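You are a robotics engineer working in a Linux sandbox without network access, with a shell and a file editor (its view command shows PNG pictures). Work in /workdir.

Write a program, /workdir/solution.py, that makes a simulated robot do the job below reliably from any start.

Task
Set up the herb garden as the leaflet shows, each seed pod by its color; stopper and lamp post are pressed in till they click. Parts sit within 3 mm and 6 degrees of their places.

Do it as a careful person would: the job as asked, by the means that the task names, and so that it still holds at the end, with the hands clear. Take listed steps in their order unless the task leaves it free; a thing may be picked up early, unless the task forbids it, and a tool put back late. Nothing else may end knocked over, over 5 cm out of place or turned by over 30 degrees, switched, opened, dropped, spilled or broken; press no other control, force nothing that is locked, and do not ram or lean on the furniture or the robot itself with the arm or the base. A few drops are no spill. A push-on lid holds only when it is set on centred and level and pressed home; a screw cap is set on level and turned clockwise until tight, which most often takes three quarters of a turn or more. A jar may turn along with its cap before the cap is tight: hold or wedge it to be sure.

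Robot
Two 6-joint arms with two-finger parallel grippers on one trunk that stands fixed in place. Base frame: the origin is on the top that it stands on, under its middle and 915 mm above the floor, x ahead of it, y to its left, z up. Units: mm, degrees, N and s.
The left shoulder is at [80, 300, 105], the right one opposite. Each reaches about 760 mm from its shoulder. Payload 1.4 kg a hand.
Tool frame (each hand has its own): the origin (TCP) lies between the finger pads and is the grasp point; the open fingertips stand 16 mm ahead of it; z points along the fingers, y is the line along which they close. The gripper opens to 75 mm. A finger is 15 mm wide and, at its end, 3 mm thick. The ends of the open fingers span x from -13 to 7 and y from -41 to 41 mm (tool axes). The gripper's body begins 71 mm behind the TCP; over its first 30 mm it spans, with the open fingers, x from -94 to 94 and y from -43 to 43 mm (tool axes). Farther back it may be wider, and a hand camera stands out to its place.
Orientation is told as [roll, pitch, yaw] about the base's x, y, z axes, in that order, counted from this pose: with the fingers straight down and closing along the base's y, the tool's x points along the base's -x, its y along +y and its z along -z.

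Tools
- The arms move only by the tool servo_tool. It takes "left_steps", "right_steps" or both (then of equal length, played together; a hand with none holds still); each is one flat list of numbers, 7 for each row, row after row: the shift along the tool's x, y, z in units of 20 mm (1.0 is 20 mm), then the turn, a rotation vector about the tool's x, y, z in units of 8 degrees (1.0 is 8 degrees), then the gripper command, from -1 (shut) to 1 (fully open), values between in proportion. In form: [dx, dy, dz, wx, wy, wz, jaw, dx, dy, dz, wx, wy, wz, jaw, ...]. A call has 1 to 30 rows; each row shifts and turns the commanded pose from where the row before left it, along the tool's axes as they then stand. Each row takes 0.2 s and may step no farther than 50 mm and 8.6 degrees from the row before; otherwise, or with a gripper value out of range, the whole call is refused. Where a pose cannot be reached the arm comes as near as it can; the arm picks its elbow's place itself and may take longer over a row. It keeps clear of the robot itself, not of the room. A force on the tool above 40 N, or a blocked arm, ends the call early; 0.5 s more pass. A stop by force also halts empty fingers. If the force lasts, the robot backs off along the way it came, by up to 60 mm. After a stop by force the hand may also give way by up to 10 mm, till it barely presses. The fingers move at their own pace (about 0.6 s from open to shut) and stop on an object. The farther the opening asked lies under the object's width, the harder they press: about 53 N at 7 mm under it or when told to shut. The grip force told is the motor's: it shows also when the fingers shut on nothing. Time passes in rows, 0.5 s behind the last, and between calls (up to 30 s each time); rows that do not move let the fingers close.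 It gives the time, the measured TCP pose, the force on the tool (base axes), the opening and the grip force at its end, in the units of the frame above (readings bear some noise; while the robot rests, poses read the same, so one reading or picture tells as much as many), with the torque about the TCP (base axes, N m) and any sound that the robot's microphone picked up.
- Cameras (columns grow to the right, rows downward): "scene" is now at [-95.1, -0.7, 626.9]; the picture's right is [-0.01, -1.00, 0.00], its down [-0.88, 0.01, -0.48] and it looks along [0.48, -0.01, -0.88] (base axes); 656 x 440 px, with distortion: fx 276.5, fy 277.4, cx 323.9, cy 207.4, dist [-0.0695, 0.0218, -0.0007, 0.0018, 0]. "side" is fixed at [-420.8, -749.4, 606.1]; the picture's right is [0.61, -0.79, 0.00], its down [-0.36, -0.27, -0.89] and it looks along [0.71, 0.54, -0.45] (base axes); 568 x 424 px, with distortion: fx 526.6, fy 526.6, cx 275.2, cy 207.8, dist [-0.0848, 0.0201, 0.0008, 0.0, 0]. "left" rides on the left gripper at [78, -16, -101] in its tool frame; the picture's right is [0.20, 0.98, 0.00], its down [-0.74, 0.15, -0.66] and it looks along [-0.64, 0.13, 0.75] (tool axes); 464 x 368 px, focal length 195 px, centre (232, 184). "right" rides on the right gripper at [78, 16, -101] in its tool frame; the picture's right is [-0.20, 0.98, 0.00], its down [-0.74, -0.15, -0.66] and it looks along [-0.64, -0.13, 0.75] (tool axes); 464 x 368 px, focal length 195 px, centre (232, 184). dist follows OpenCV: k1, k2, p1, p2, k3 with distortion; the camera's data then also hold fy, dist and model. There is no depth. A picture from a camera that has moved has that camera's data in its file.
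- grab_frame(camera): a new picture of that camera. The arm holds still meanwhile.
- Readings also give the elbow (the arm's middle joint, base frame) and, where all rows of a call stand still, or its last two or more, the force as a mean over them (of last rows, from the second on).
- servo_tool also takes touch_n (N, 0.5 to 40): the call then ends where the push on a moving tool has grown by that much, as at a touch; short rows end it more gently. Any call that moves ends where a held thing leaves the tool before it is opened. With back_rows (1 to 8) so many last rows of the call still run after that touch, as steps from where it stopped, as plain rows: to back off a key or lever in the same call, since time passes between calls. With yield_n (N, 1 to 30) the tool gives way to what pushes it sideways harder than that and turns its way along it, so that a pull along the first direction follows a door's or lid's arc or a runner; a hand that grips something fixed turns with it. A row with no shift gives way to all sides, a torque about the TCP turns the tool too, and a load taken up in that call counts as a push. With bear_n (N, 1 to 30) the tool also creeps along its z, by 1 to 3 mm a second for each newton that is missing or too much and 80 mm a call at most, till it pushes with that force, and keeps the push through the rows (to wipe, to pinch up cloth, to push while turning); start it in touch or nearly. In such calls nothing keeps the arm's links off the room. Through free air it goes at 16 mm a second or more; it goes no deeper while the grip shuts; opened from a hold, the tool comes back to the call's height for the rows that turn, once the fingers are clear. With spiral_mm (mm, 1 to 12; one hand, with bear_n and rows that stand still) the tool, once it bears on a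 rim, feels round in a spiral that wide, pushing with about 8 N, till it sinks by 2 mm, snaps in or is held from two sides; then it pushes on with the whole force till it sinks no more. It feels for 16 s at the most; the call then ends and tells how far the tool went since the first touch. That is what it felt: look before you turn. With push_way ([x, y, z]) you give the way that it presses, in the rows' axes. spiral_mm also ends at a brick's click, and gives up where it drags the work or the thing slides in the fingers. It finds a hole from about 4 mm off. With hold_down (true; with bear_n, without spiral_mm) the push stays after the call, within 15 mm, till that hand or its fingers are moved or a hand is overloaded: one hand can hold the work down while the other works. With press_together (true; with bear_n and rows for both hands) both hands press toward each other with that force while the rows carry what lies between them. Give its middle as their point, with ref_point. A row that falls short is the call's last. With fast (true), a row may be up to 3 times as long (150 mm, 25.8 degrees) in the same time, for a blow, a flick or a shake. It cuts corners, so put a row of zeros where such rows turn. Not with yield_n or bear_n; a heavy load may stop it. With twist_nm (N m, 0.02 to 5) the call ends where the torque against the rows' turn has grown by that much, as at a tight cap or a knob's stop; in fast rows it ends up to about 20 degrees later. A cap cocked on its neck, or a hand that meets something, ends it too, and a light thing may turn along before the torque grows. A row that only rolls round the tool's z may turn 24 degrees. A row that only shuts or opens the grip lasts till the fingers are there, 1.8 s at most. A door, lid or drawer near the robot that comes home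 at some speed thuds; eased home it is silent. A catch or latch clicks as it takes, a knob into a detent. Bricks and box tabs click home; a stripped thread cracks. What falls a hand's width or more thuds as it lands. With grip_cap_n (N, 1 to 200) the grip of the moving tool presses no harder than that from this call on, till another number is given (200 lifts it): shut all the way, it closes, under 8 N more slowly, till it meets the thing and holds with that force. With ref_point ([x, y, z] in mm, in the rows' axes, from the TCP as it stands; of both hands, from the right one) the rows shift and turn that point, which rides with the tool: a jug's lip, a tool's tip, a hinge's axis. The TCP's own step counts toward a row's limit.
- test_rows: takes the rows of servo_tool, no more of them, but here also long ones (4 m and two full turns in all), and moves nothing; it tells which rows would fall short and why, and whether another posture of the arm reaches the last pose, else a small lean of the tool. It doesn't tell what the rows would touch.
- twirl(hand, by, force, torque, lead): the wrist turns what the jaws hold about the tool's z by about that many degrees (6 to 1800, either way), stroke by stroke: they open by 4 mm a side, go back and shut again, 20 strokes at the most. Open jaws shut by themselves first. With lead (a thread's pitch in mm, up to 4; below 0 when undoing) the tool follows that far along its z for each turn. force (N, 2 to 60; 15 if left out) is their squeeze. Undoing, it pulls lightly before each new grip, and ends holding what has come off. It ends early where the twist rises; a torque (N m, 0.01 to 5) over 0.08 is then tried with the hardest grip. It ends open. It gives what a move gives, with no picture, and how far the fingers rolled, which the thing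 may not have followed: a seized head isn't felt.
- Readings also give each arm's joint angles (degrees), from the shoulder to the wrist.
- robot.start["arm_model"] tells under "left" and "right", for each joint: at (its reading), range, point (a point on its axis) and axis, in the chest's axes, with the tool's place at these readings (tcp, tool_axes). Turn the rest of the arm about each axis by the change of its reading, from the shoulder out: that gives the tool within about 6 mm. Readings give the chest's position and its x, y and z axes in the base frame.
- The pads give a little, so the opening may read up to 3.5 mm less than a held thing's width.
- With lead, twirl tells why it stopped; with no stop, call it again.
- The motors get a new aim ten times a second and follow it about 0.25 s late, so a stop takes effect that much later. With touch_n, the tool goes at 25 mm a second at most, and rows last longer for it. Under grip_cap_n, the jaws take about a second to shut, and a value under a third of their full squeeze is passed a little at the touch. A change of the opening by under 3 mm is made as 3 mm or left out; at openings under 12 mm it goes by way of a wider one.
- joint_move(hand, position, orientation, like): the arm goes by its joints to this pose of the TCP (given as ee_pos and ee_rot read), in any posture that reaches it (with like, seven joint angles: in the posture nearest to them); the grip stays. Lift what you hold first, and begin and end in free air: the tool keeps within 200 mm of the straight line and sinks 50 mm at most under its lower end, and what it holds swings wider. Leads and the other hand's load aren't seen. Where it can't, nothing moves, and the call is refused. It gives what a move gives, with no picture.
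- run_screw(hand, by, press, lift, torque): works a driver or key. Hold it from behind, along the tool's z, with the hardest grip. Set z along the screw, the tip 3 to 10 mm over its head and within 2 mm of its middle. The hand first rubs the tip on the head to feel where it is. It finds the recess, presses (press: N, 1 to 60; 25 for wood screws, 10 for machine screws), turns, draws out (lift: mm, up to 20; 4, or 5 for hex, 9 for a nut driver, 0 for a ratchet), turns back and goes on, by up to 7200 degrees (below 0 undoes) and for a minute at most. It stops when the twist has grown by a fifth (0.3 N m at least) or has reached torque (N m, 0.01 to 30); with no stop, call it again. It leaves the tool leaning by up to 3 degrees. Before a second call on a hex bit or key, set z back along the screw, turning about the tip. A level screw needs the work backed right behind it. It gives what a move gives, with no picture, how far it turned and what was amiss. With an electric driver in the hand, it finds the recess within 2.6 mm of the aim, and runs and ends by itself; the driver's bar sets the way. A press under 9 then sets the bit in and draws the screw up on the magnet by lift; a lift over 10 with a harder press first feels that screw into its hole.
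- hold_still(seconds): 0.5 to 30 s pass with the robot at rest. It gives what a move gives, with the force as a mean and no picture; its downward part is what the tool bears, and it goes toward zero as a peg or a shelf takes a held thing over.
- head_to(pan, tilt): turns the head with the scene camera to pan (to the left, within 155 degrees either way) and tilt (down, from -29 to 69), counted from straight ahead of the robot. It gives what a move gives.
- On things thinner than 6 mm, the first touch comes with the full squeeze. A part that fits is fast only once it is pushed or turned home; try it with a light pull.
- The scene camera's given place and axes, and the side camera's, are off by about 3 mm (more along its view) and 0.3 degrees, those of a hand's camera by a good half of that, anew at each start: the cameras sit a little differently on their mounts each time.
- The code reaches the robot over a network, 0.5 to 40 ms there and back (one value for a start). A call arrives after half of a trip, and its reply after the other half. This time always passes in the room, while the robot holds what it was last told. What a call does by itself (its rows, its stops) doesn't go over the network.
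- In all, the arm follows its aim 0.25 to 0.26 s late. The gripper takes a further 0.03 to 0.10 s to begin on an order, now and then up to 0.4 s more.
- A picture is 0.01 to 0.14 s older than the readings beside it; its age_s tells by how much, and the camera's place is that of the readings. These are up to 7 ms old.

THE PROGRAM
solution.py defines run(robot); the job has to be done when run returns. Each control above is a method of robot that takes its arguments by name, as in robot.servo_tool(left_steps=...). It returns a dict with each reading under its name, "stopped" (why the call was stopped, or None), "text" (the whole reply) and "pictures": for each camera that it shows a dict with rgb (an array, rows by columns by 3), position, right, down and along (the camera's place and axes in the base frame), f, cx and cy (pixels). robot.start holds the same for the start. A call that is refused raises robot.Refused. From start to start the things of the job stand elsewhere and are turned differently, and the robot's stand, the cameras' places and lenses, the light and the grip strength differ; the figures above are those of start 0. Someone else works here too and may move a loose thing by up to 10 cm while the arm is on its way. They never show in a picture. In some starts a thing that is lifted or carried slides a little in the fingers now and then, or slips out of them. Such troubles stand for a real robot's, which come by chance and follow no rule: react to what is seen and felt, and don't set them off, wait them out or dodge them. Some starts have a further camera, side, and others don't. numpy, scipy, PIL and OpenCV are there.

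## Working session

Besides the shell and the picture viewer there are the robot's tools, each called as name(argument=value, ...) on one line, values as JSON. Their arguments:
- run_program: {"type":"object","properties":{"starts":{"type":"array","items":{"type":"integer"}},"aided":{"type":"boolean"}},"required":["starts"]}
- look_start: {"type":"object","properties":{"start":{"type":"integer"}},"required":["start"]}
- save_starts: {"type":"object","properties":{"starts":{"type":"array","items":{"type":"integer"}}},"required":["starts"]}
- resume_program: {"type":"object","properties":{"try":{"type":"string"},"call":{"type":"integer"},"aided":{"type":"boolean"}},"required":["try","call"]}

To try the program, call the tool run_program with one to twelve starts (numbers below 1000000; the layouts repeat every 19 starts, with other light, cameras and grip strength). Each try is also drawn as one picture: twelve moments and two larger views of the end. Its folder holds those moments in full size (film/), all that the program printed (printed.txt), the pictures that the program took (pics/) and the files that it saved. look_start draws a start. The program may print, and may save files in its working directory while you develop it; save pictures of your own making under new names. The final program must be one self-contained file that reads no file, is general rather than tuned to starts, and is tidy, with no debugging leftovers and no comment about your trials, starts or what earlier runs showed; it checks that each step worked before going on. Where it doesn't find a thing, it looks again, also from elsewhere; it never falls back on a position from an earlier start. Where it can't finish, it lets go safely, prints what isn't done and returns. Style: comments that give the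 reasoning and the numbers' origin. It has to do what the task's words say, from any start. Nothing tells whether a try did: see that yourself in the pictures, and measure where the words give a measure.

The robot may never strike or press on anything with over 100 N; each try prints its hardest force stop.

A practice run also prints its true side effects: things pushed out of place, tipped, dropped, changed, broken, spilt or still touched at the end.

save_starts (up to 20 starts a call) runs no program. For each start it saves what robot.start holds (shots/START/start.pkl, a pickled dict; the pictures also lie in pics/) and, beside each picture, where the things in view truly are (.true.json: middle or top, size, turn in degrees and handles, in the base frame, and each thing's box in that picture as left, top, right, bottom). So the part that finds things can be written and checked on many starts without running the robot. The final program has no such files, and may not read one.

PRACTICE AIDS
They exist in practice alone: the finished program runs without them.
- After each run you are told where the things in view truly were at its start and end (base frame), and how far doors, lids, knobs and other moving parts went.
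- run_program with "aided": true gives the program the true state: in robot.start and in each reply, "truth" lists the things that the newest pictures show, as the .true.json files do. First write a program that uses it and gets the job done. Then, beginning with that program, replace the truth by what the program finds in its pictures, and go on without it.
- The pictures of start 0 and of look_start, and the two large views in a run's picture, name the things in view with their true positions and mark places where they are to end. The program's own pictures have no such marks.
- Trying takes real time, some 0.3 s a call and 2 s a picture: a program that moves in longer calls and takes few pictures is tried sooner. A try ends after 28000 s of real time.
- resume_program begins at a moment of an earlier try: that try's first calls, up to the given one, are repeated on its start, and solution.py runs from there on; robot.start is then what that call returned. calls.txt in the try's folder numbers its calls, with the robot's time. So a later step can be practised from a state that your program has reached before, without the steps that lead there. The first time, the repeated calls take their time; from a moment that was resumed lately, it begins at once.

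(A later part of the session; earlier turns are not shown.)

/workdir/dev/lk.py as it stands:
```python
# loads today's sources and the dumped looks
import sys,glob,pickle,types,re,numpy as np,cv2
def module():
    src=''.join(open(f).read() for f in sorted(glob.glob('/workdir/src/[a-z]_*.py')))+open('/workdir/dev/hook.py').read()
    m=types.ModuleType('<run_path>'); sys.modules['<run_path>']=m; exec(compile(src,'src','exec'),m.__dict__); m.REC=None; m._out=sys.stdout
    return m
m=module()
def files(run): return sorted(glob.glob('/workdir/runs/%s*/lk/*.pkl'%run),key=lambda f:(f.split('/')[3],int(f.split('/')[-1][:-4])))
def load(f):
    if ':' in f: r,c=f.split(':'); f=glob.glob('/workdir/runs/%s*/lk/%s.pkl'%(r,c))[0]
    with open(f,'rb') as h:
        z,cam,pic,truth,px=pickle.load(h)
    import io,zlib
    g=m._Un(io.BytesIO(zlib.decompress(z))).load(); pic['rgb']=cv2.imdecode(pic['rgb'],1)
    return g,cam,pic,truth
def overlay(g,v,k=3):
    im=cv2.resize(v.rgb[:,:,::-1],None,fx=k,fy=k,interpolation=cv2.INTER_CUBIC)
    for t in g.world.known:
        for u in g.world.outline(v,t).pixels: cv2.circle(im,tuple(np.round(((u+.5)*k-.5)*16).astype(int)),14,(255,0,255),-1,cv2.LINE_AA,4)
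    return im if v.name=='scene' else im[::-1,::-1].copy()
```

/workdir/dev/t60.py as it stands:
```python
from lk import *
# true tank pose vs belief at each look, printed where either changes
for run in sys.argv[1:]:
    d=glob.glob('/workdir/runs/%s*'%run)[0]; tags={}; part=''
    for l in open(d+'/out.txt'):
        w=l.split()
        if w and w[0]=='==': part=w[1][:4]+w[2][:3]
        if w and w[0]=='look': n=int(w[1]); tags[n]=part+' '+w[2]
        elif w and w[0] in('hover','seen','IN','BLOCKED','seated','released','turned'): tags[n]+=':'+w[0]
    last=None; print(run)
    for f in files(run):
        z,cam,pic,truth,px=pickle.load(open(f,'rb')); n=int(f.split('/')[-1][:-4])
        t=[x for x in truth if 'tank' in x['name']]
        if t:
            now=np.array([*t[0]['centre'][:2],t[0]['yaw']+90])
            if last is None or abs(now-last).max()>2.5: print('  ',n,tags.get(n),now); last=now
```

```bash
cd /workdir; cat src/g_job.py
```

```text
# ------------------------------------------------------------------- the job

class Step(NamedTuple):
    """How one part is put in."""
    part: str
    side: str              # the hand on whose side it is laid out
    base: str              # the thing that takes it
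    seat: tuple            # where its foot comes to rest in that thing
    entry: float           # how far above the seat it meets the rim
    hold: tuple            # where it is gripped: x, y, the fingertips' height, the top
    width: float           # between the fingers
    leans: tuple           # of the hand: the least, the best and the most
    squeeze: float
    tilt: tuple = (0, 0)   # about its x and y, to dip a corner into the rim
    slide: tuple = (0, 0, 0, 0)  # that corner's way to the walls: from, height, push outward and down
    gap: float = 6         # between a finger and the part, before and after the grip
    play: float = 0        # how much farther back it may be gripped
    press: float = 0       # the most that it is pressed home with
    twist: float = 0       # how far it is twisted to free a jam
    click: bool = False
    watched: bool = False  # the holding hand cannot see the fit, so the other one comes to look


BACK_FIRST = 'purple', 'blue', 'green', 'red', 'yellow'
STEPS = [
    Step('pump', 'left', 'tank', (CRADLE_X, 0, TANK_FLOOR), 6.3, (-2, 0, 16, 33.6), 39.5, (10, 22, 40), 40, (-3, -3.5), (3, 0, -1, 2)),
    Step('deck', 'left', 'tank', (0, 0, 66.7), 9.3, (9, 0, 7, 23), 11, (3, 15, 33), 50, (2, 3.2), (-3, 4, 1.3, 0), play=24),
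    Step('dipstick', 'left', 'deck', (*DIPSTICK_HOLE, DECK_TOP - 50), 50, (0, 0, 54, 66), 16, (3, 15, 30), 50, watched=True),
    Step('stopper', 'left', 'deck', (*STOPPER_HOLE, DECK_TOP - 6.3), 6.3, (0, 0, 14, 23), 16, (0, 11, 15), 50, press=42, click=True),
    *(Step(colour + ' pod', 'right', 'deck', (*POD_HOLES[colour], DECK_TOP - POD_RING), POD_RING,
           (0, 0, 36, POD_TOP), 38, (6, 18, 36), 25) for colour in BACK_FIRST),
    *(Step('dome', 'right', colour + ' pod', (0, 0, POD_FLOOR), POD_TOP - POD_FLOOR, (0, 0, 11, 20), 30, (6, 18, 36), 25)
      for colour in BACK_FIRST),
    Step('post', 'left', 'tank', (SOCKET_X, 0, 35), 40.5, (0, 0, 112, 140), 24, (18, 30, 48), 50, (-5, -9), (3, 0, -1, 2), 14,
         press=42, twist=3, click=True, watched=True),
    Step('hood', 'right', 'post', (-SLEEVE_X, 0, POST_TOP - 27), 27, (48, 0, 14, 26.3), 30, (30, 42, 60), 50, (-4, -8), (-3, 0, .8, 1.5), 14,
         press=6, twist=3, watched=True)]
TURN = Step('tank', 'left', 'tank', (0, 0, 0), 0, (0, 110.6, 54, TANK_TOP), 9, (6, 18, 36), 50, gap=12)


class Errand:
    """Takes one part to its seat."""

    def __init__(self, gardener, step):
        self.gardener, self.step, self.side, self.world = gardener, step, step.side, gardener.world
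        self.arm, self.base = gardener.arms[step.side], self.world[step.base]
        parts = [thing for thing in self.world.things if thing.name == step.part]
        self.part = max(parts, key=lambda thing: (thing.parent is self.base, thing.parent is None, thing.located, thing.place[1]))
        self.nose = flat(SLEEVE_X if step.part == 'hood' else 0)  # the middle of the end that goes in
        self.clear = max(block.top for block in self.part.blocks) - step.hold[2] + 15  # lifts the fingers off it
        self.opening = step.width + 2 * step.gap
        self.eyes = [self.side]
        self.grip, self.spin, self.twist, self.dither = None, 0, 0, np.zeros(2)

    @property
    def hand(self):
        return self.gardener.hand(self.side)

    @property
    def seat(self):
        return self.base.pose @ flat(*self.step.seat)

    @property
    def offset(self):
        """The part's pose against its seat, taken at its nose."""
        self.world.follow_arms()
        seat = self.seat @ flat(yaw=yaw_of(inv(self.seat) @ self.part.pose) * self.part.round)
        return six(inv(seat @ self.nose) @ self.part.pose @ self.nose)

    def glide(self, *goals, step, push=None):
        return self.gardener.glide(self.side, goals, step, push)

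    def look(self):
        """Looks with the hand and any other eye. Returns the views."""
        views, slack = [], self.part.slack
        for eye in self.eyes:
            views.append(self.gardener.look(eye))
            self.part.slack = None  # the next eye sees the same moment
        self.part.slack = slack
        return views

    def look_again(self):
        """Looks, but drops the views if one disagrees on the tank: another can be fooled by a shift along its sight."""
        before, views = self.world.save(), self.look()
        if any(view.refutes(*self.world.riders(self.world['tank'])) for view in views):
            note('   REFUTED')
            self.world.restore(before)
            return []
        return views

    def sees_part(self):
        """Looks. Returns whether an eye confirms the part."""
        return any(view.confirms(self.part) for view in self.look())

    def grip_at(self, lean, back):
        """The hand's pose in the part's frame, with the middle of what the pads cover on the hold."""
        x, y, tip, top = self.step.hold
        sine, cosine = np.sin(np.radians(lean)), np.cos(np.radians(lean))
        pad = -1, 0, (8 * sine + 16 * cosine - (top - tip) / 2) / cosine
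        return hand_pose((x + back, y, (tip + top) / 2), 0, lean) @ inv(frame(pad))

    def plan(self):
        """Chooses the grip, and the turn at the seat, that suit the arm at both ends of the way."""
        step, part, gardener = self.step, self.part, self.gardener
        turns = np.arange(-90, 91, 15) if part.round else [0]
        least, best, most = step.leans
        holds = np.array(list(itertools.product(np.linspace(least, most, 11), np.arange(0, step.play + 1, 8))))
        grips = np.array([[flat(yaw=turn) @ self.grip_at(lean, back) for turn in turns] for lean, back in holds])
        points = gardener.body(self.side, self.opening)[::2]
        costs = []
        for pose, above, apart in ((part.pose, raised(part.pose, 30), [part]),
                                   (self.seat, self.lined_up(min(step.entry, 40) + 10, 0, 0), [part, self.base] if step.base != 'tank' else [part])):
            strain = gardener.strain(self.side, np.array([pose @ grips, above @ grips])).max(0)
            costs.append(strain + (7 - gardener.clearance(pose @ grips, points, apart)).clip(0) ** 2 / 2)
        # The fingers' broad bases stand out forward, toward whatever stands behind the trays.
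        reach = at(part.pose @ grips, points)
        costs[0] += ((reach[..., 0] - BACK).clip(0) * (reach[..., 2] < 200)).max(-1) / 4 + abs(holds - (best, 0)).sum(1)[:, None] / 5
        costs = costs[0][:, :, None] + costs[1][:, None]
        if 'pod' in part.name:  # it is not turned, so that its label reads from the front
            costs += 1e3 * (1 - np.eye(len(turns)))
        hold, start, end = np.unravel_index(costs.argmin(), costs.shape)
        self.grip, self.spin = grips[hold, start], turns[end] - turns[start]
        note('   plan cost %.1f lean %d back %d turn %d spin %d' % (costs.min(), 180 - tilt_of(self.grip), holds[hold, 1], turns[start], self.spin))

    def approach(self):
        """Goes over the part, and follows it if it has been moved."""
        part, gardener = self.part, self.gardener
        near = part.place if part.place.any() else self.world['mat' if self.side == 'left' else 'board'].place
        sightings = gardener.sightings(self.side, part, near)
        seen = part.located
        for _ in range(16):
            if not seen:
                next(sightings)
            loose, planned = part.parent is None, part.pose
            seated = part.parent is self.base  # if it does not show there, the fingers will tell
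            part.slack = (spreads(6, .1, 0, 0 if part.round else 5), np.eye(4)) if loose else None
            self.plan()
            self.arm.set_jaw(self.opening + 12)
            gardener.travel(self.side, raised(planned @ self.grip, min(self.clear + 30, 100)))
            self.world.loosen(part, spreads(1.5, .1, 0, 0 if part.round else 1) * loose)
            seen = self.sees_part() or seated
            if seen and length((part.pose - planned)[:3, 3]) < 12:
                planned = part.pose
                self.arm.set_jaw(self.opening)
                self.glide(raised(planned @ self.grip, min(self.clear - 7, 30)), step=5)
                seen = self.sees_part() or seated
                if seen and length((part.pose - planned)[:3, 3]) < 5:  # from farther aside a finger would topple it
                    return
                self.glide(raised(self.hand, self.clear + 15), step=8)
            note('   again' if seen else '   lost')
        raise Trouble('it keeps moving')

    def grasp(self):
        part, world, arm, step = self.part, self.world, self.arm, self.step
        self.approach()
        for _ in range(4):
            if length((self.hand - part.pose @ self.grip)[:3, 3]) > 2:
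                self.glide(part.pose @ self.grip, step=3)
        arm.grip(0, grip_cap_n=step.squeeze)
        note('   width', arm.width)
        if not -5 < arm.width - step.width < 1.8:  # pads and rubber give; a part that reads wider sits askew
            if part.parent is self.base:
                world.attach(part, None)
                part.located = False
            raise Trouble('the fingers missed it')
        # The closing fingers centre the part and square it up.
        world.loosen(part, np.array([.4, 2, .1, .3, .3, 0 if part.round else 2]), inv(part.pose) @ flat(*part.place, yaw_of(self.hand)))
        grip = flat(yaw=(yaw_of(inv(part.pose) @ self.hand) - yaw_of(self.grip)) * part.round) @ self.grip
        world.constrain(part, world.hands[self.side], grip, np.eye(4), np.array([1e3, .3, 1e3, .4, 1e3, .4]))
        part.slack = None
        self.look()

    def lift(self):
        part, world, arm = self.part, self.world, self.arm
        arm.holding = arm.width
        if part.parent is not self.base:
            part.home = part.pose
        world.attach(part, world.hands[self.side])
        # Between flat pads a thing can slide two ways and pivot.
        part.slack = np.array([4, .2, 4, .3, 6, .3]), inv(part.local)
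        note('   in hand', six(inv(part.local) @ inv(self.grip)))
        self.glide(raised(self.hand, 40), step=4)
        world.loosen(part, spreads(.15, .15, .2, .1))
        self.look()

    def let_go(self):
        self.arm.grip(self.opening)
        self.glide(raised(self.hand, self.clear), step=4)

    def lined_up(self, height, outward, tilt):
        """The part's pose over its seat, shifted and tipped away from the shoulder."""
        away = np.array([1, -SIGN[self.side]])
        aside = frame((*outward * away + self.dither, height), (*tilt * np.array(self.step.tilt) * (-away[1], away[0]), self.twist))
        return self.seat @ self.nose @ aside @ inv(self.nose)

    def over(self, height, outward=0, tilt=0):
        """The hand's pose that lines the part up."""
        return self.lined_up(height, outward, tilt) @ flat(yaw=self.spin) @ inv(self.part.local)

    def carry(self, watched):
        """Takes the part over its seat, and follows the tank if that has been moved."""
        gardener, step, tank, other = self.gardener, self.step, self.world['tank'], OTHER[self.side]
        sightings = gardener.sightings(self.side, tank, tank.place)
        while True:
            height = max(step.entry + (35 if step.part == 'post' else 25), TANK_TOP + 20 - self.seat[2, 3])
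            gardener.travel(self.side, self.over(height, step.slide[0], 1))
            if watched:
                lowered = gardener.bulk(self.side, self.world.joints_for(self.side, self.over(0))[0])
                gardener.watch(other, raised(self.seat @ self.nose, step.entry)[:3, 3], 160, 0, lowered)
                self.eyes = [other, self.side]
                self.world.loosen(self.part, np.array([1.5, 0, 1.5, 0, 1, 0]), inv(self.part.local))
            if self.sees_tank():
                self.show('hover')
                return
            next(sightings)

    def sees_tank(self):
        """Looks. Returns whether the tank shows where it is thought to be, or close by."""
        world, tank = self.world, self.world['tank']
        world.loosen(tank, spreads(1, 0, 0, .3))
        views, riders = self.look_again(), world.riders(tank)
        if self.step.part == 'post' and views:
            self.gauge(views)
        if any(view.confirms(*riders) for view in views):
            return True
        note('   ask the head')
        self.gardener.face(tank.place)  # a large part may hide the tank from the hand that holds it
        return self.gardener.look('scene').confirms(*riders)

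    def gauge(self, views):
        """Finds the ends of a long part, whose sides look the same however far it has slid along them."""
        shifts = np.arange(-40., 21)
        sums = sum(self.world.rate(view, self.part, [self.part.pose @ flat(z=z) for z in shifts]) for view in views)
        gains = sums[:, 0] - FAINT * sums[:, 1]
        note('   gauge %d gain %.1f' % (shifts[gains.argmax()], gains.max() - gains[abs(shifts) < 3].max()))
        if gains.max() > gains[abs(shifts) < 3].max() + 3:  # as much as one end's edge is worth
            self.part.shift([0, 0, shifts[gains.argmax()], 0, 0, 0])
            self.world.loosen(self.part, spreads(0, 1.5, 0, 0))

    def force(self, outward, down):
        """The wind-up that pushes the part's nose toward the far corner of its seat, and down."""
        way = self.seat[:3, :3] @ (outward, -SIGN[self.side] * outward, -down)
        return self.arm.wind_up((self.part.local @ self.nose)[:3, 3], way)

    def touched(self):
        """Admits that a touch may have shifted the tank, and the part in the pads."""
        self.world.loosen(self.world['tank'], spreads(1, 0, 0, .4))
        self.world.loosen(self.part, np.array([.2, 0, .2, .3, 1.5, .3]), inv(self.part.local))

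    def close_in(self):
        """Comes down toward the rim in short moves, till friction leaves the part on its line."""
        short, level = self.step.slide[:2]
        funnel = any(self.step.tilt)
        for height in np.array([7, 5.5, 4, 4]) + self.step.entry + level + 2 * funnel:
            self.glide(self.over(height, short, 1), step=1.5)
            goal = self.lined_up(height, short, 1)
            if length((self.part.pose @ self.nose - goal @ self.nose)[:2, 3]) < (1.5 if funnel else .9):
                return

    def enter(self):
        """Lowers the part into its rim. Returns whether it went in."""
        over, entry, (short, level, outward, down) = self.over, self.step.entry, self.step.slide
        depth = min(entry, 14) if any(self.step.tilt) else 6
        self.glide(over(entry + level + 12, short, 1), step=3)
        if not self.look_again():
            return False
        self.show('seen')
        self.close_in()
        if any(self.step.tilt):
            self.glide(over(entry + level, short, 1), step=1.5, push=0)
            self.show('touch')
            self.glide(over(entry + level - .5, short, 1), step=.2, push=self.force(0, down))
            self.show('down')
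            self.glide(over(entry + level - 1, 0, 1), step=.6, push=self.force(outward, down))
            self.show('slid')
            if length(self.offset[:2]) > 10:
                return False
            # It sinks as it is righted, so that the corner cannot jump out again.
            self.glide(over(max(min(self.offset[2], entry) - 7, 0)), step=1, push=self.force(outward / 2, down))
            self.show('righted')
            if length(self.offset[:2]) > 12:
                return False
        self.glide(over(entry - depth), step=1.5, push=0)
        if self.step.twist and self.offset[2] > entry - depth / 2:
            self.wiggle()
        self.touched()
        self.show('sunk')
        if depth < 14:
            self.look()
        self.show('IN' if self.offset[2] < entry - depth / 2 else 'BLOCKED')
        if self.offset[2] > entry - depth / 2:
            return False
        self.world.constrain(self.part, self.base, self.nose, inv(self.base.pose) @ self.seat @ self.nose, spreads(1.5, 1e3, 1e3, 1e3))
        return True

    def wiggle(self):
        """Twists a jammed part either way under a light push, and keeps the twist at which it sinks."""
        height = self.offset[2]
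        for self.twist in self.twist + self.step.twist * np.array([1, -1, 0]):
            self.glide(self.over(height - 2), step=1, push=self.force(0, 4))
            self.show('wiggled')
            if self.offset[2] < height - 4:
                return

    def lower(self):
        """Lowers the part a little at a time, so that a jam is met gently and can be rocked free."""
        while self.offset[2] > .5:
            goal = max(self.offset[2] - 10, -2)
            self.glide(self.over(goal), step=2, push=0)
            self.show('down')
            if self.offset[2] > goal + 5 and self.step.twist and goal > 0:
                self.wiggle()
            if self.offset[2] > goal + 5:
                self.glide(*(self.over(goal + 2, 0, tilt) for tilt in (-.4, .4, 0)), step=1, push=0)
                self.show('rocked')
            if goal < 0 or self.offset[2] > goal + 6:
                break

    def press(self):
        """Presses the part along its axis, harder each time, till it clicks."""
        force = 1
        while force < self.step.press and not self.arm.clicked and length(self.offset[:2]) < 16 and self.offset[2] > -14:
            force += 5
            if not self.glide(self.hand, step=1, push=self.force(0, force)):
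                return  # a stop takes the load off
            self.show('pressed')
        # The load shifts the readings by millimetres. Eased off at once, the arm would drag the tank that far.
        for force in (*np.arange(force - 6, 2, -6), 0):
            self.glide(self.hand, step=1, push=self.force(0, force))
        self.show('eased')

    def insert(self, misses):
        """Takes the part to its seat. Returns whether it has come home."""
        # After a few misses the other hand comes to look, and then the aim is varied.
        self.twist, self.dither = 0, self.world.random.normal(size=2) * .9 * (misses > 2)
        self.carry(self.step.watched or misses > 1)
        self.arm.clicked = False
        if not self.enter():
            return False
        self.lower()
        if self.step.press:
            self.press()
        if self.step.click:
            return self.arm.clicked
        if not self.look_again():
            return False
        self.show('seated')
        # Too high, it is stuck; too low or too far aside, it has gone down past its seat.
        return -6 < self.offset[2] < np.clip(self.step.entry / 2, 4.5, 6) and length(self.offset[:2]) < 9

    def back_out(self):
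        self.glide(raised(self.hand, max(self.step.entry + 14 - self.offset[2], 0)), step=3, push=0)
        self.touched()

    def settle(self):
        """Notes that the part sits in its seat, with the play that it has there."""
        play = spreads(.5, .3, .3, 0 if self.part.round or self.step.click else .4)
        self.world.put(self.part, self.base, flat(*self.step.seat), play)
        self.part.slack = None

    def watch(self, side, distance):
        """Brings a hand's camera to bear on the seated part."""
        self.gardener.watch(side, at(self.seat, self.step.hold[2] * UP), distance, 45)

    def sits(self):
        """Whether the part shows in its seat, from where the hand is or else from elsewhere."""
        part = self.part
        for distance in (0, 130, 180):
            if distance:
                self.watch(self.side, distance)
            self.world.loosen(part, spreads(1, 1.5, 1, 0 if part.round else 1))
            part.slack = spreads(3, 3, 7, 0 if part.round else 3), np.eye(4)
            seen, offset = self.sees_part(), self.offset
            self.show('released' if seen else 'UNSEEN')
            # Within its rim a part has a millimetre of play, so its height and tilt tell the most.
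            if seen and offset[2] < min(self.step.entry / 4, 4) and length(offset[:2]) < 6 and length(offset[3:]) < 6:
                self.settle()
                return True
        return False

    def release(self):
        """Lets go and checks the part. A click needs no check."""
        self.world.attach(self.part, self.base)
        if self.step.click:
            self.settle()
        self.let_go()
        if not self.step.click and not self.sits():
            raise Trouble('it does not sit right')

    def run(self):
        self.gardener.make_room(self.side)
        self.grasp()
        self.lift()
        # A part from a stand is as hard to put back as to put in, so it gets more tries in one grip.
        standing = self.part.name in STANDS
        for misses in range(12 if standing else 5):
            if self.insert(misses):
                self.release()
                self.gardener.done.add(self.step)
                return
            self.back_out()
            slid = six(self.part.local @ self.grip)
            if not standing and length(slid[:3]) > 7:
                raise Trouble('it has slid in the fingers')
        raise Trouble('it does not go in')

    def abandon(self):
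        """Frees the hand. What it still holds is set down where it came from."""
        part, world = self.part, self.world
        if self.arm.holding:
            self.gardener.make_room(self.side)
            self.gardener.travel(self.side, raised(part.home, 35) @ inv(part.local))
            self.look()
            self.glide(part.home @ inv(part.local), step=2)
        if part.parent is world.hands[self.side]:
            world.put(part, None, flat(*part.place[:2], TRAY_TOP, yaw_of(part.pose)), spreads(3, .3, .1, 0 if part.round else 3))
            part.located = length((part.place - part.home[:3, 3])[:2]) < 15  # else it has fallen on the way
        part.slack = None
        self.let_go()


class Dropping(Errand):
    """Lets a dome go inside its pod's rim, just short of the floor. From higher it bounces; pressed, it springs."""

    # The ways in which a dome comes to rest over its seat, as measured in close-up pictures:
    # upright within its play, or leaning any way round with one side on the rim.
    UPRIGHT = [flat(x, y, -.7) for x in (-.8, 0, .8) for y in (-.8, 0, .8)]
    RESTS = UPRIGHT + [flat(yaw=way) @ frame((-back, 0, height), (0, tilt, 0)) @ flat(yaw=-way)
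                       for tilt, back, height in ((19, 3.8, 2.8), (23, 4.7, 3.2), (46, 1, 5.9))
                       for way in range(0, 360, 20)]

    @property
    def hangs(self):
        """Whether the dome would fall in. The rim's chamfer catches it from 3 mm off; half of that is kept in hand."""
        return length(self.offset[:2]) < 1.4 and self.offset[2] < self.step.entry + 3

    def lift(self):
        leaning = self.part.parent is self.base
        super().lift()
        if leaning:  # its tilt in the fingers is hard to see, so it is set down and gripped anew
            raise Trouble('it has to be stood upright first')

    def insert(self, misses):
        self.carry(False)
        self.glide(self.over(self.step.entry + 10), step=3)
        if not self.look_again():
            return False
        self.show('seen')
        for height in (6, 4, 2.5, *[1.5] * 9):
            self.glide(self.over(self.step.entry + height), step=1.5)
            if self.hangs:
                if not self.look_again():
                    return False
                self.show('hangs')
                if self.hangs:
                    return self.sink()
        self.show('ASTRAY')
        return False

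    def sink(self):
        """Lowers the dome past the rim's chamfer. Returns whether it has got there."""
        for _ in range(3):
            self.glide(self.over(1.5), step=1.5, push=0)
            if self.offset[2] < 3.5:
                self.show('IN')
                return True
        self.show('BLOCKED')
        return False

    def let_go(self):
        """Leaves the open fingers round the dome for a moment, as it may set the light pod rattling."""
        self.arm.grip(self.opening)
        self.gardener.robot.hold_still(seconds=2)
        self.glide(raised(self.hand, self.clear), step=4)

    def sits(self):
        """Tries all rests on the pictures. A lean toward a camera hardly shows, so in doubt the hands take turns."""
        gardener, part, sums = self.gardener, self.part, 0
        for side, distance in ((self.side, 0), (OTHER[self.side], 130), (self.side, 130), (OTHER[self.side], 180)):
            self.settle()
            if distance:
                gardener.make_room(side)
                self.watch(side, distance)
            part.located = False  # so that it does not sway the fit of its pod
            view = gardener.look(side)
            sums += self.world.rate(view, part, self.seat @ self.RESTS)
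            scores = sums[:, 0] / sums[:, 1].clip(20)
            upright, leaning = scores[:len(self.UPRIGHT)].max(), scores[len(self.UPRIGHT):].max()
            note('   poll %s upright %.2f leaning %.2f tilt %.0f' % (side, upright, leaning, tilt_of(self.RESTS[scores.argmax()])))
            self.show('polled')
            if abs(upright - leaning) > .08 and scores.max() > .45 and (upright > leaning or distance):
                break
        self.settle()
        part.local = part.local @ self.RESTS[scores.argmax()]
        return upright > max(leaning, CLEAR)


class Turning(Errand):
    """Turns the empty tank on the counter by its left wall, so that both wrists can work high above it."""

    def best_turn(self):
        """The least turn that brings post and hood within easy reach; 30 degrees would be too much."""
        turns = np.arange(-26, 27, 2)
        costs = abs(turns) / 10
        for side, hand in (('left', hand_pose((SOCKET_X, 0, 235), 0, 33)), ('right', hand_pose((26, 0, 275), 0, 45))):
            costs += self.gardener.strain(side, np.array([self.part.pose @ flat(yaw=turn) @ hand for turn in turns]))
        note('   turn %.0f by %d cost %.1f from %.1f' % (yaw_of(self.part.pose), turns[costs.argmin()], costs.min(), costs[13]))
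        return turns[costs.argmin()]

    def run(self):
        if abs(self.best_turn()) < 3:
            return
        self.gardener.make_room(self.side)
        self.grasp()
        tank, grip = self.part.pose, inv(self.part.pose) @ self.hand
        self.glide(*(tank @ flat(yaw=turn) @ grip for turn in np.linspace(0, self.best_turn(), 6)[1:]), step=3)
        turned = flat(*tank[:2, 3], 0, yaw_of(self.hand @ inv(grip)))
        self.world.put(self.part, None, turned, spreads(4, .1, .1, 3))
        self.let_go()
        if not self.sees_part():
            next(self.gardener.sightings(self.side, self.part, tank[:3, 3]))
        self.show('turned')


def persist(errand):
    """Makes errands and runs them till one works."""
    attempt = None
    for _ in range(7):
        try:
            if attempt:
                attempt.abandon()
            attempt = errand()
            return attempt.run()
        except Trouble as trouble:
            print('Trouble with the %s: %s' % (attempt.step.part, trouble))
            note('!! TROUBLE', trouble)
    attempt.abandon()
    raise Trouble('seven attempts failed')


def work(gardener):
    for step in STEPS[len(gardener.done):]:
        checkpoint(gardener)
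        note('==', step.part, step.base)
        if step.part == 'deck':  # the last chance to take the tank by its wall
            persist(functools.partial(Turning, gardener, TURN))
        persist(functools.partial(Dropping if step.part == 'dome' else Errand, gardener, step))


def run(robot):
    gardener = Gardener(robot)
    try:
        gardener.survey()
        work(gardener)
    except (Trouble, robot.Refused) as trouble:
        print('Stopped, as %s. Not done: %s.' % (trouble, ', '.join(step.part for step in STEPS if step not in gardener.done)))
    for side in SIGN:
        gardener.retire(side)
```

```bash
cd /workdir; grep -n "== post" runs/043_start209/out.txt; awk '/== post/{f=1} f' runs/043_start209/out.txt | cut -c1-200 | head -70; cd dev; python t60.py 043_start209 | tail -20
```

```text
597:== post tank
== post tank
   travel right [ 290. -300.  300.] cost 0.0 of 1 [-1.4 -2.3 -0.1  0.7 -0.7  0.7]
   plan cost 1.6 lean 30 back 0 turn 0 spin 0
   travel left [370.8 470.9 238.6] cost 0.0 of 1 [ 0.3 -2.1  0.4 -0.  -0.1  0. ]
   look 449 left  | all 0.48
   glide [ 0.8 -0.6  1.5  0.9  0.3 -0.2] [4.2 2.8 2.8]
   look 451 left  | all 0.46
   glide [ 1.1 -1.2  1.8  0.1  0.4  0. ] [3.9 3.8 2. ]
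   glide [-0.9 -0.5 -0.7  0.1  0.2  0.3] [-1.8 -1.8 -2.7]
   width 23.4
   look 456 left  | all 0.43
   in hand [-0.2 -0.3  0.5 -0.2  0.3 -0.1]
   glide [ 4.6  0.5  9.2  0.8  0.9 -0.4] [-4.  -3.5 -8.7]
      weigh post 0.02 -> 0.24
   look 458 left mat 0.04 post 0.52 | all 0.25
   travel left [351.7  70.8 225.3] cost 1.3 of 6 [ -2.6  59.1 -10.5 -10.7  -1.6   8.2]
   watch cost 19.7 room 51 range 320
   travel right [ 319.6 -135.8  107.6] cost 0.6 of 2 [-10.3  -3.8   0.4   0.7  -2.   -0.8]
      weigh post -0.05 -> 0.29
   look 461 right tank 0.10 red 0.01 yellow 0.04 blue 0.10 dome -0.01 post 0.57 | all 0.19
   look 462 left tank 0.12 mat 0.01 post 0.52 | all 0.24
   REFUTED
   ask the head
   look 464 scene tank 0.02 mat 0.03 deck 0.05 green -0.00 red 0.02 yellow 0.01 post 0.59 | all 0.07
   look 466 scene tank 0.03 mat 0.01 deck 0.04 green -0.01 red -0.02 yellow 0.01 post 0.59 | all 0.06
   spot tank 0.09 [416.4  14.8   0.    0.    0.   -5. ]
   travel left [360. 300. 300.] cost 0.0 of 1 [ 1.  -2.1 -5.6  0.2 -0.2  0.1]
   travel right [ 360. -300.  300.] cost 0.0 of 1 [ 0.2 -2.2  2.6  0.2  0.1  0.1]
   look 473 scene tank 0.11 mat -0.01 deck 0.05 hood 0.24 green 0.02 red -0.00 yellow 0.00 purple 0.06 | all 0.10
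   spot tank 0.10 [332.  -67.8   0.    0.    0.  -15. ]
   watch cost 13.1 room 30 range 251
   travel right [351.6  21.8 152.5] cost 0.0 of 1 [ 2.   1.8  2.7 -0.4  0.7  0.1]
   look 476 right tank 0.02 mat 0.02 deck 0.02 dipstick -0.02 dome 0.01 green 0.06 red 0.00 purple 0.10 blue -0.02 dome 0.00 | all 0.02
   spot tank 0.04 [302.6 201.6   0.    0.    0.  -11. ]
   watch cost 17.1 room 29 range 272
   travel right [229.3 122.2 150.6] cost 0.0 of 1 [ 0.   1.6 -2.6 -0.3  0.2 -0.3]
   look 478 right tank 0.05 mat -0.04 deck 0.02 stopper -0.04 dome 0.00 green -0.03 red -0.00 purple -0.15 blue -0.00 | all -0.01
   spot tank 0.05 [439.9 102.6   0.    0.    0.    7.6]
   watch cost 14.1 room 41 range 261
   travel right [292.9 -67.3 156.7] cost 0.0 of 1 [ 2.9 -1.6  0.1 -0.2  0.5  0.4]
   look 480 right tank 0.04 mat 0.00 deck 0.02 yellow 0.00 blue -0.00 | all 0.02
   spot tank 0.06 [324.4 -67.7   0.    0.    0.  -16.5]
   watch cost 13.3 room 64 range 264
   travel right [174.6  32.5 149.7] cost 0.0 of 1 [ 0.7 -0.1 -1.3 -0.2 -0.   0.1]
   look 482 right tank 0.09 mat -0.06 deck 0.03 dipstick 0.13 red -0.01 yellow -0.00 blue -0.01 dome 0.00 | all 0.03
   spot tank 0.05 [433.9  13.4   0.    0.    0.   11.1]
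   watch cost 15.5 room 46 range 287
   travel right [338.2  29.9 168.1] cost 0.0 of 1 [-0.9 -2.  -0.2  0.2 -0.1 -0. ]
   look 484 right tank 0.06 mat 0.03 deck 0.07 dipstick -0.01 dome -0.02 green 0.01 red -0.02 purple 0.16 blue -0.00 dome 0.08 | all 0.04
   spot tank 0.06 [428.5  -7.2   0.    0.    0.   11. ]
!! TROUBLE the tank cannot be found
   travel right [ 290. -300.  300.] cost 0.0 of 1 [-0.2  0.2  0.6  0.1 -0.1  0.3]
   travel left [190.  525.2 300. ] cost 0.0 of 1 [ 2.6 -3.   1.6  0.4  0.7 -0.1]
   travel left [360.  472.1 163.2] cost 1.3 of 6 [ 1.   1.2  1.7 -0.1  0.4  0.2]
      weigh hand 0.02 -> 0.41
   look 488 right  | all 0.66
   look 489 left mat 0.10 post 0.52 | all 0.27
   glide [-2.4 -0.2 -6.2 -0.7  0.3  0.2] [2.  2.3 5.7]
   glide [ 0.  -1.2 -0.4  0.5  0.4 -0.3] [-3.6 -2.9 -4.7]
   plan cost 1.7 lean 30 back 0 turn 0 spin 0
   travel left [369.2 473.4 238.4] cost 0.0 of 1 [-0.4 -1.9 -0.2  0.3  0.1  0.3]
   look 495 left  | all 0.34
   glide [-0.3 -0.3  4.4  0.2 -0.2 -0.2] [5.  2.4 2.8]
      weigh post -0.04 -> 0.16
   look 497 left mat -0.00 | all 0.25
   glide [ 0.6 -0.8  0.3 -1.8 -2.6  0.2] [ 0.3 -0.9 -3. ]
   again
   plan cost 1.5 lean 30 back 0 turn 0 spin 0
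   travel left [348.6 479.7 238.3] cost 0.0 of 1 [ 1.   1.6  2.2  0.1  0.1 -0.2]
   look 500 left  | all 0.27
043_start209
   9  scene [320.  60.   2.]
   63 decktan left:turned [311.  57.  12.]
   461 posttan right [ 320. -194.    3.]
```

```bash
cd /workdir; cat src/f_gardener.py
```

```text
# ------------------------------------------------------- seeing and moving


def edge_points(corners, spacing=9):
    """Points along the edges of a convex hull."""
    pairs = {tuple(sorted(pair)) for face in ConvexHull(corners).simplices for pair in itertools.combinations(face, 2)}
    return np.vstack([np.linspace(corners[a], corners[b], int(length(corners[a] - corners[b]) / spacing) + 2)
                      for a, b in sorted(pairs)])


def gap(poses, points, hulls):
    """How far points that ride on each of these poses stay from convex hulls, less 15 mm for the arms' errors."""
    planes = [ConvexHull(hull).equations for hull in hulls]
    return np.min([(at(poses, points) @ sides[:, :3].T + sides[:, 3]).max(-1).min(-1) for sides in planes], 0) - 15


class Gardener:
    """The robot's eyes and hands, in terms of where things truly are."""

    def __init__(self, robot):
        self.robot = robot
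        self.arms = {side: Arm(robot, side) for side in SIGN}
        for side, arm in self.arms.items():
            arm.partner = self.arms[OTHER[side]]
        self.world = World(robot.start, self.arms)
        self.done = set()  # the steps

    def look(self, camera):
        """Takes a picture and learns from it."""
        view = self.world.open(camera, self.robot.grab_frame(camera=camera)['pictures'][camera])
        self.world.observe(view)
        return view

    def face(self, point):
        """Turns the head toward a point."""
        way = point - self.world.cameras['scene'].place * UP
        self.robot.head_to(pan=float(np.clip(np.degrees(np.arctan2(way[1], way[0] + 150)), -60, 60)), tilt=52)

    def spot(self, view, thing, centre, reach):
        """Searches a view for a thing that stands loose. Returns whether it is found."""
        world, before = self.world, self.world.save()
        pose, score = world.search(view, thing, np.array(centre, float), reach)
        note('   spot', thing.name, '%.2f' % score, six(pose) if pose is not None else None)
        if score > CLEAR:
            if thing.round:  # its turn does not show, but it is laid out square to its tray
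                pose = flat(*pose[:3, 3], yaw_of(world['board' if pose[1, 3] < 0 else 'mat'].pose))
            world.put(thing, None, pose, spreads(4, .3, .1, 0 if thing.round else 4))
            if world.align(view, world.riders(thing)):
                return True
        world.restore(before)
        return False

    def survey(self):
        """Finds what can be seen from above, with the arms out of the way."""
        world = self.world
        for side, arm in self.arms.items():
            arm.sync()
            self.park(side)
        for side, tray in (('left', world['mat']), ('right', world['board'])):
            for pan in (24, 36, 12, 48):
                self.robot.head_to(pan=pan * SIGN[side], tilt=52)
                view = self.look('scene')
                if not world['tank'].located:
                    self.spot(view, world['tank'], (300, 0, 0), 300)
                if self.spot(view, tray, (300, 380 * SIGN[side], 0), 300):
                    break
            else:
                raise Trouble('the %s cannot be found' % tray.name)
            names = [step.part for step in STEPS if step.side == side]
            for thing in sorted(world.things, key=lambda thing: -thing.radius):
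                if thing.name in STANDS and thing.name in names:
                    world.put(thing, tray, flat(*STANDS[thing.name], TRAY_TOP), spreads(.5, .3, .5, 0 if thing.round else 1))
                elif thing.name in names:
                    self.spot(view, thing, tray.place, 220)
        if not world['tank'].located:
            next(self.sightings('left', world['tank'], np.array([300., 0, 0])))

    def sightings(self, side, thing, near):
        """Looks for a thing from one place after another, pausing whenever it seems found."""
        tank = thing.name == 'tank'
        for camera, reach in self.lookouts(side, near, tank):
            thing.located = thing.located and tank  # the arms go on avoiding the tank's old place
            view = self.look(camera)
            if self.spot(view, thing, near, 150 if thing.located else reach):
                for twin in self.world.things:
                    if twin.name == thing.name and not twin.located:
                        self.spot(view, twin, near, reach)
                yield
        raise Trouble('the %s cannot be found' % thing.name)

    def lookouts(self, side, near, large):
        """Brings one camera after another to bear on a place. Gives each, and how far round to search."""
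        self.face(near)
        yield 'scene' if large else side, 130
        for arm in SIGN if large else [side]:
            self.park(arm)
        yield 'scene', 250
        side = OTHER[side] if self.held(side) else side
        for shift in ((0, 0, 0), (0, 90, 0), (0, -90, 0), (-90, 0, 0), (90, 0, 0)):
            self.watch(side, near * (1, 1, 0) + shift, 250, 60)
            yield side, 250

    def hand(self, side):
        self.world.follow_arms()
        return self.world.hands[side].pose

    def held(self, side):
        return [thing for thing in self.world.known if thing.parent is self.world.hands[side]]

    def body(self, side, opening):
        """Points all over a hand and what it holds, in the tool frame."""
        points = [edge_points(hull) for hull in hand_hulls(opening, side)]
        for thing in self.held(side):
            points += [at(thing.local, block.rim[::2] + height * UP) for block in thing.blocks
                       for height in np.linspace(block.bottom, block.top, 2 + int((block.top - block.bottom) / 30))]
        return np.vstack(points)

    def bulk(self, side, joints):
        """Corners of the convex pieces of an arm at these joint angles, and of what it holds."""
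        hand, hulls = self.world.hand_at(side, joints), self.world.robot_hulls(side, joints)
        return hulls + [at(hand @ thing.local, block.corners) for thing in self.held(side) for block in thing.blocks]

    def clearance(self, poses, points, apart=()):
        """How far points that ride on each of these poses stay from the things that stand around."""
        points = at(poses, points)
        room = points[..., 2].min(-1) - TRAY_TOP
        for thing in self.world.known:
            if thing not in apart and thing.parent not in self.world.hands.values():
                local = at(inv(thing.pose), points)
                for block in thing.blocks:
                    if block.solid:
                        room = np.minimum(room, block.distance(local).min(-1))
        return room

    def line(self, side, start, end, step):
        """Joint angles that take a hand along a straight line, without its start."""
        way = six(inv(start) @ end)
        count = int(max(length(way[:3]) / step, length(way[3:]) / min(step, 4))) + 1
        return self.world.joints_for(side, np.array([start @ nudge(way * (i + 1) / count) for i in range(count)]))[0]

    def glide(self, side, goals, step, push=None):
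        """Moves a hand straight through some poses, by so many mm a row. Returns whether nothing stopped it."""
        poses = [self.hand(side), *goals]
        arrived = self.arms[side].follow(np.vstack([self.line(side, a, b, step) for a, b in zip(poses, poses[1:])]), push)
        note('   glide', six(inv(goals[-1]) @ self.hand(side)), self.arms[side].force)
        return arrived

    def travel(self, side, goal):
        """Takes a hand up, across and down to a pose, as low as is safe."""
        arm, start, plans = self.arms[side], self.hand(side), []
        points, hulls = self.body(side, arm.width)[::2], self.bulk(OTHER[side], arm.partner.joints)
        for height in (0, 120, 150, 180, 220, 260, 300, 340, 380):
            up = self.line(side, start, raised(start, max(height - start[2, 3], 0)), 15)
            above = raised(goal, max(height - goal[2, 3], 0))
            across = arm.sweep(up[-1], self.world.joints_for(side, above)[0])
            path = np.vstack([up, across, self.line(side, above, goal, 12)])
            # A load may slide down in the fingers. The way stays over the tank's height everywhere,
            # since someone may have moved the tank.
            poses = raised(self.world.hand_at(side, across), -10 * bool(arm.holding))
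            rooms = np.array([self.clearance(poses, points).min(), at(poses, points)[..., 2].min() - TANK_TOP,
                              gap(self.world.hand_at(side, path), points, hulls).min()])
            plans.append((length((18 - rooms).clip(0)) + height / 200, path))
            note('      way', height, rooms) if rooms.min() < 18 and height > 290 else 0
            if rooms.min() > 18:
                break
        arrived = arm.follow(min(plans, key=lambda plan: plan[0])[1])
        note('   travel', side, goal[:3, 3], 'cost %.1f of %d' % (min(plan[0] for plan in plans), len(plans)), six(inv(goal) @ self.hand(side)))
        if arm.astray:
            arm.sync()
        if not arrived:
            raise Trouble('the arm was stopped on its way')

    def strain(self, side, poses):
        """A cost for poses that an arm reaches badly: out of reach, near a joint's limit or near its own foot."""
        arm = self.arms[side]
        joints, miss = self.world.joints_for(side, poses)
        spare = np.minimum(*(abs(joints - limit) for limit in arm.limits)).min(-1)
        # By test_rows, the robot keeps the hand's camera 80 mm from the column under the shoulder.
        read, _, pivots = arm.forward(joints)
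        camera = at(read, self.world.mounts[side][:3, 3]) - pivots[..., 1, :]
        crowding = (88 - np.hypot(length(camera[..., :2]), camera[..., 2].clip(0))).clip(0)
        return miss * 5 + (8 - spare).clip(0) + (joints[..., 5] / 50) ** 2 + crowding ** 2 / 4

    def viewpoint(self, side, point, distance, dip, hulls):
        """A pose from which a hand's camera sees a point from about this far, looking down by dip."""
        draw = functools.partial(self.world.random.uniform, size=400)
        out = point - self.arms[side].pivots[0]
        headings = np.degrees(np.arctan2(out[1], out[0])) + draw(-15, 50) * -SIGN[side]
        # The fingers hide what lies over 25 degrees from the tool's z, except to their sides.
        aside = draw(-.5, .5)
        sights = unit(np.c_[-draw(.1, .45) - 2 * (abs(aside) - .3).clip(0) * draw(0, 2), aside, 1 + 0 * aside])
        ranges = distance * draw(1, 2)
        targets = self.world.mounts[side][:3, 3] + sights * ranges[:, None]
        poses = np.array([hand_pose(point, heading, lean) @ frame(-target)
                          for heading, lean, target in zip(headings, draw(10, 55), targets)])
        points = self.body(side, self.arms[side].width)[::3]
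        hulls = [*hulls, *self.bulk(OTHER[side], self.arms[side].partner.joints)]
        room = np.minimum(self.clearance(poses, points), gap(poses, points, hulls))
        costs = self.strain(side, poses) + (30 - room).clip(0) + (at(poses, points)[..., 0].max(1) - BACK).clip(0) + ranges / 20
        costs += abs(np.degrees(np.arcsin((at(poses, self.world.mounts[side][:3, 3]) - point)[:, 2] / ranges)) - dip) / 3
        note('   watch cost %.1f room %.0f range %.0f' % (costs.min(), room[costs.argmin()], ranges[costs.argmin()]))
        return poses[costs.argmin()]

    def watch(self, side, point, distance, dip, hulls=()):
        """Takes an empty hand to a viewpoint, or to another one if it does not get there."""
        for _ in range(3):
            with contextlib.suppress(Trouble):
                return self.travel(side, self.viewpoint(side, point, distance, dip, hulls))
        raise Trouble('the %s hand gets to no viewpoint' % side)

    def around(self, side, bearing, radius):
        """A pose high over everything, at a bearing outward from an arm's shoulder."""
        turn = flat(*self.arms[side].pivots[0, :2], yaw=bearing * SIGN[side])
        return turn @ hand_pose((radius, 0, 300), 0, 40)

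    def bearing(self, side):
        out = self.hand(side)[:3, 3] - self.arms[side].pivots[0]
        return np.degrees(np.arctan2(out[1], out[0])) * SIGN[side]

    def make_room(self, side):
        """Takes the other hand away from the tank, and brings this one forward if it is parked."""
        other = OTHER[side]
        rest = self.around(other, 0, 230)
        if self.bearing(other) < 60 and length((self.hand(other) - rest)[:3, 3]) > 40:
            self.travel(other, rest)
        if self.bearing(side) > 90:
            self.travel(side, self.around(side, 60, 260))

    def park(self, side):
        """Swings an arm out to its side, where it hides nothing from the head's camera."""
        arm = self.arms[side]
        if self.bearing(side) < 95:
            self.travel(side, self.around(side, max(self.bearing(side), 0), 300))
        stops = [arm.joints, *arm.solve(np.array([self.around(side, 105, 300), self.around(side, 105, 430)]))[0]]
        arm.follow(np.vstack([arm.sweep(a, b) for a, b in zip(stops, stops[1:])]))

    def retire(self, side):
        """Takes a hand clear of everything. What it still holds is first lowered till it touches, and let go."""
        arm = self.arms[side]
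        try:
            if arm.holding:
                for _ in range(40):
                    lowest = at(self.hand(side), self.body(side, arm.width))[:, 2].min()
                    goal = raised(self.hand(side), -10)
                    if lowest < TRAY_TOP or not self.glide(side, [goal], 2, 0) or self.hand(side)[2, 3] > goal[2, 3] + 5:
                        break
                arm.grip(75)
                self.glide(side, [raised(self.hand(side), 60)], 4)
            self.park(side)
        except (Trouble, self.robot.Refused) as trouble:
            print('The %s hand stays where it is, as %s.' % (side, trouble))
```

```bash
cd /workdir; sed -n 560,600p runs/043_start209/out.txt | cut -c1-200; sed -n 436,466p runs/043_start209/calls.txt | cut -c1-260; ls runs/043_start209 runs/043_start209/film; ls runs/043_start209/pics | awk -F_ '$1>=436 && $1<=466' | grep png
```

```text
   poll right upright 0.76 leaning 0.66 tilt 0
   polled [ 0.  0.  0.  0. -0.  0.] [-4.2 -5.6 -3.2] TRUE [270.0, 46.0] z76 t0 y87
## call 417 t 2373
== dome yellow pod
   plan cost 0.0 lean 18 back 0 turn -45 spin 90
   travel right [ 330.2 -540.9   99.3] cost 0.6 of 2 [ 0.9 -0.7  3.7  0.8  0.   0.4]
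   look 420 right  | all 0.71
   glide [-0.6 -1.  -0.1  0.4  0.   0.6] [0.3 0.7 2.7]
   look 422 right  | all 0.69
   glide [-1.3  0.4  0.4 -0.2  0.1  0.1] [ 0.  -0.2  2.2]
   width 28.7
   look 426 right  | all 0.71
   in hand [ 0.8 -0.1  0.2  0.2 -0.  -0. ]
   glide [ 0.  -0.1  0.4 -0.   0.1 -0. ] [-0.2 -0.7 -2.9]
   look 428 right dome 0.70 | all 0.73
   travel right [283.4 -26.5 138.5] cost 0.8 of 3 [ 1.7 -1.2 -1.1 -0.5  0.3 -0.6]
   look 431 right dome 0.57 | all 0.62
   hover [-3.3 -0.7 33.   0.5  0.  -0. ] [3.7 3.5 1.8] TRUE [284.0, -26.0] z110 t1 y103
   glide [ 0.6 -0.2 -1.2 -0.2 -0.  -0. ] [3.9 3.5 1.7]
   look 433 right dome 0.46 | all 0.61
   seen [-1.1  0.9 18.   0.1 -0.1  0. ] [3.9 3.5 1.7] TRUE [282.0, -25.0] z95 t1 y102
   glide [ 0.3  0.1  0.7  0.2 -0.1  0.2] [ 0.9 -0.   1.9]
   glide [ 0.  -0.7 -0.1  0.2 -0.2 -0.2] [0.1 0.8 2.2]
   glide [ 0.2  1.2 -0.9 -0.4 -0.   0. ] [-0.5  0.3  2.1]
   glide [-0.2 -0.4 -1.   0.2 -0.1  0. ] [-0.   0.3  2. ]
   look 438 right dome 0.64 | all 0.63
   hangs [-0.6  0.3 10.1 -0.2 -0.2 -0. ] [-0.   0.3  2. ] TRUE [282.0, -24.0] z88 t1 y101
   glide [-0.2 -0.   0.2  0.   0.   0. ] [-3.3 -3.1 -1.8]
   look 440 right dome 0.63 | all 0.62
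   hangs [-0.7  0.3  8.3 -0.  -0.1 -0. ] [-3.3 -3.1 -1.8] TRUE [282.0, -24.0] z86 t1 y101
   glide [ 0.1 -0.6 -0.3  0.  -0.2  0.1] [-0.3  0.8  2.1]
   IN [-0.5 -0.4  1.7 -0.1 -0.1 -0. ] [-0.3  0.8  2.1] 
   glide [ 0.3 -0.7  0.   0.1 -0.   0.1] [-3.5 -3.1 -2.6]
   look 446 right  | all 0.61
   poll right upright 0.72 leaning 0.61 tilt 0
   polled [-0.  0.  0.  0. -0. -0.] [-3.5 -3.1 -2.6] TRUE [283.0, -23.0] z76 t0 y102
## call 446 t 2519
== post tank
   travel right [ 290. -300.  300.] cost 0.0 of 1 [-1.4 -2.3 -0.1  0.7 -0.7  0.7]
   plan cost 1.6 lean 30 back 0 turn 0 spin 0
   travel left [370.8 470.9 238.6] cost 0.0 of 1 [ 0.3 -2.1  0.4 -0.  -0.1  0. ]
436 842.4 s servo_tool
437 843.8 s servo_tool
438 843.8 s grab_frame
439 845.8 s servo_tool
440 845.9 s grab_frame
441 848.6 s servo_tool
442 849.7 s servo_tool
443 851.0 s servo_tool
444 853.5 s hold_still
445 856.3 s servo_tool
446 856.3 s grab_frame
447 861.5 s servo_tool
448 864.9 s servo_tool
449 864.9 s grab_frame
450 869.1 s servo_tool
451 869.1 s grab_frame
452 872.7 s servo_tool
453 873.9 s servo_tool
454 875.0 s servo_tool
455 876.5 s servo_tool
456 876.5 s grab_frame
457 880.1 s servo_tool
458 880.1 s grab_frame
459 887.3 s servo_tool
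460 892.1 s servo_tool
461 892.1 s grab_frame
462 892.8 s grab_frame
463 894.8 s head_to
464 894.8 s grab_frame
465 896.6 s head_to
466 896.6 s grab_frame
runs/043_start209:
calls.txt
film
film.png
lk
out.txt
pics
printed.txt
solution.py
state_11.pkl
state_133.pkl
state_168.pkl
state_198.pkl
state_227.pkl
state_253.pkl
state_280.pkl
state_306.pkl
state_336.pkl
state_364.pkl
state_390.pkl
state_417.pkl
state_446.pkl
state_50.pkl
state_90.pkl

runs/043_start209/film:
00_0s.png
01_50s.png
02_85s.png
03_138s.png
04_195s.png
05_306s.png
06_432s.png
07_628s.png
08_736s.png
09_895s.png
10_972s.png
11_1176s.png
440_right.png
443_right.png
445_right.png
449_right.png
451_right.png
455_right.png
457_right.png
462_right.png
```

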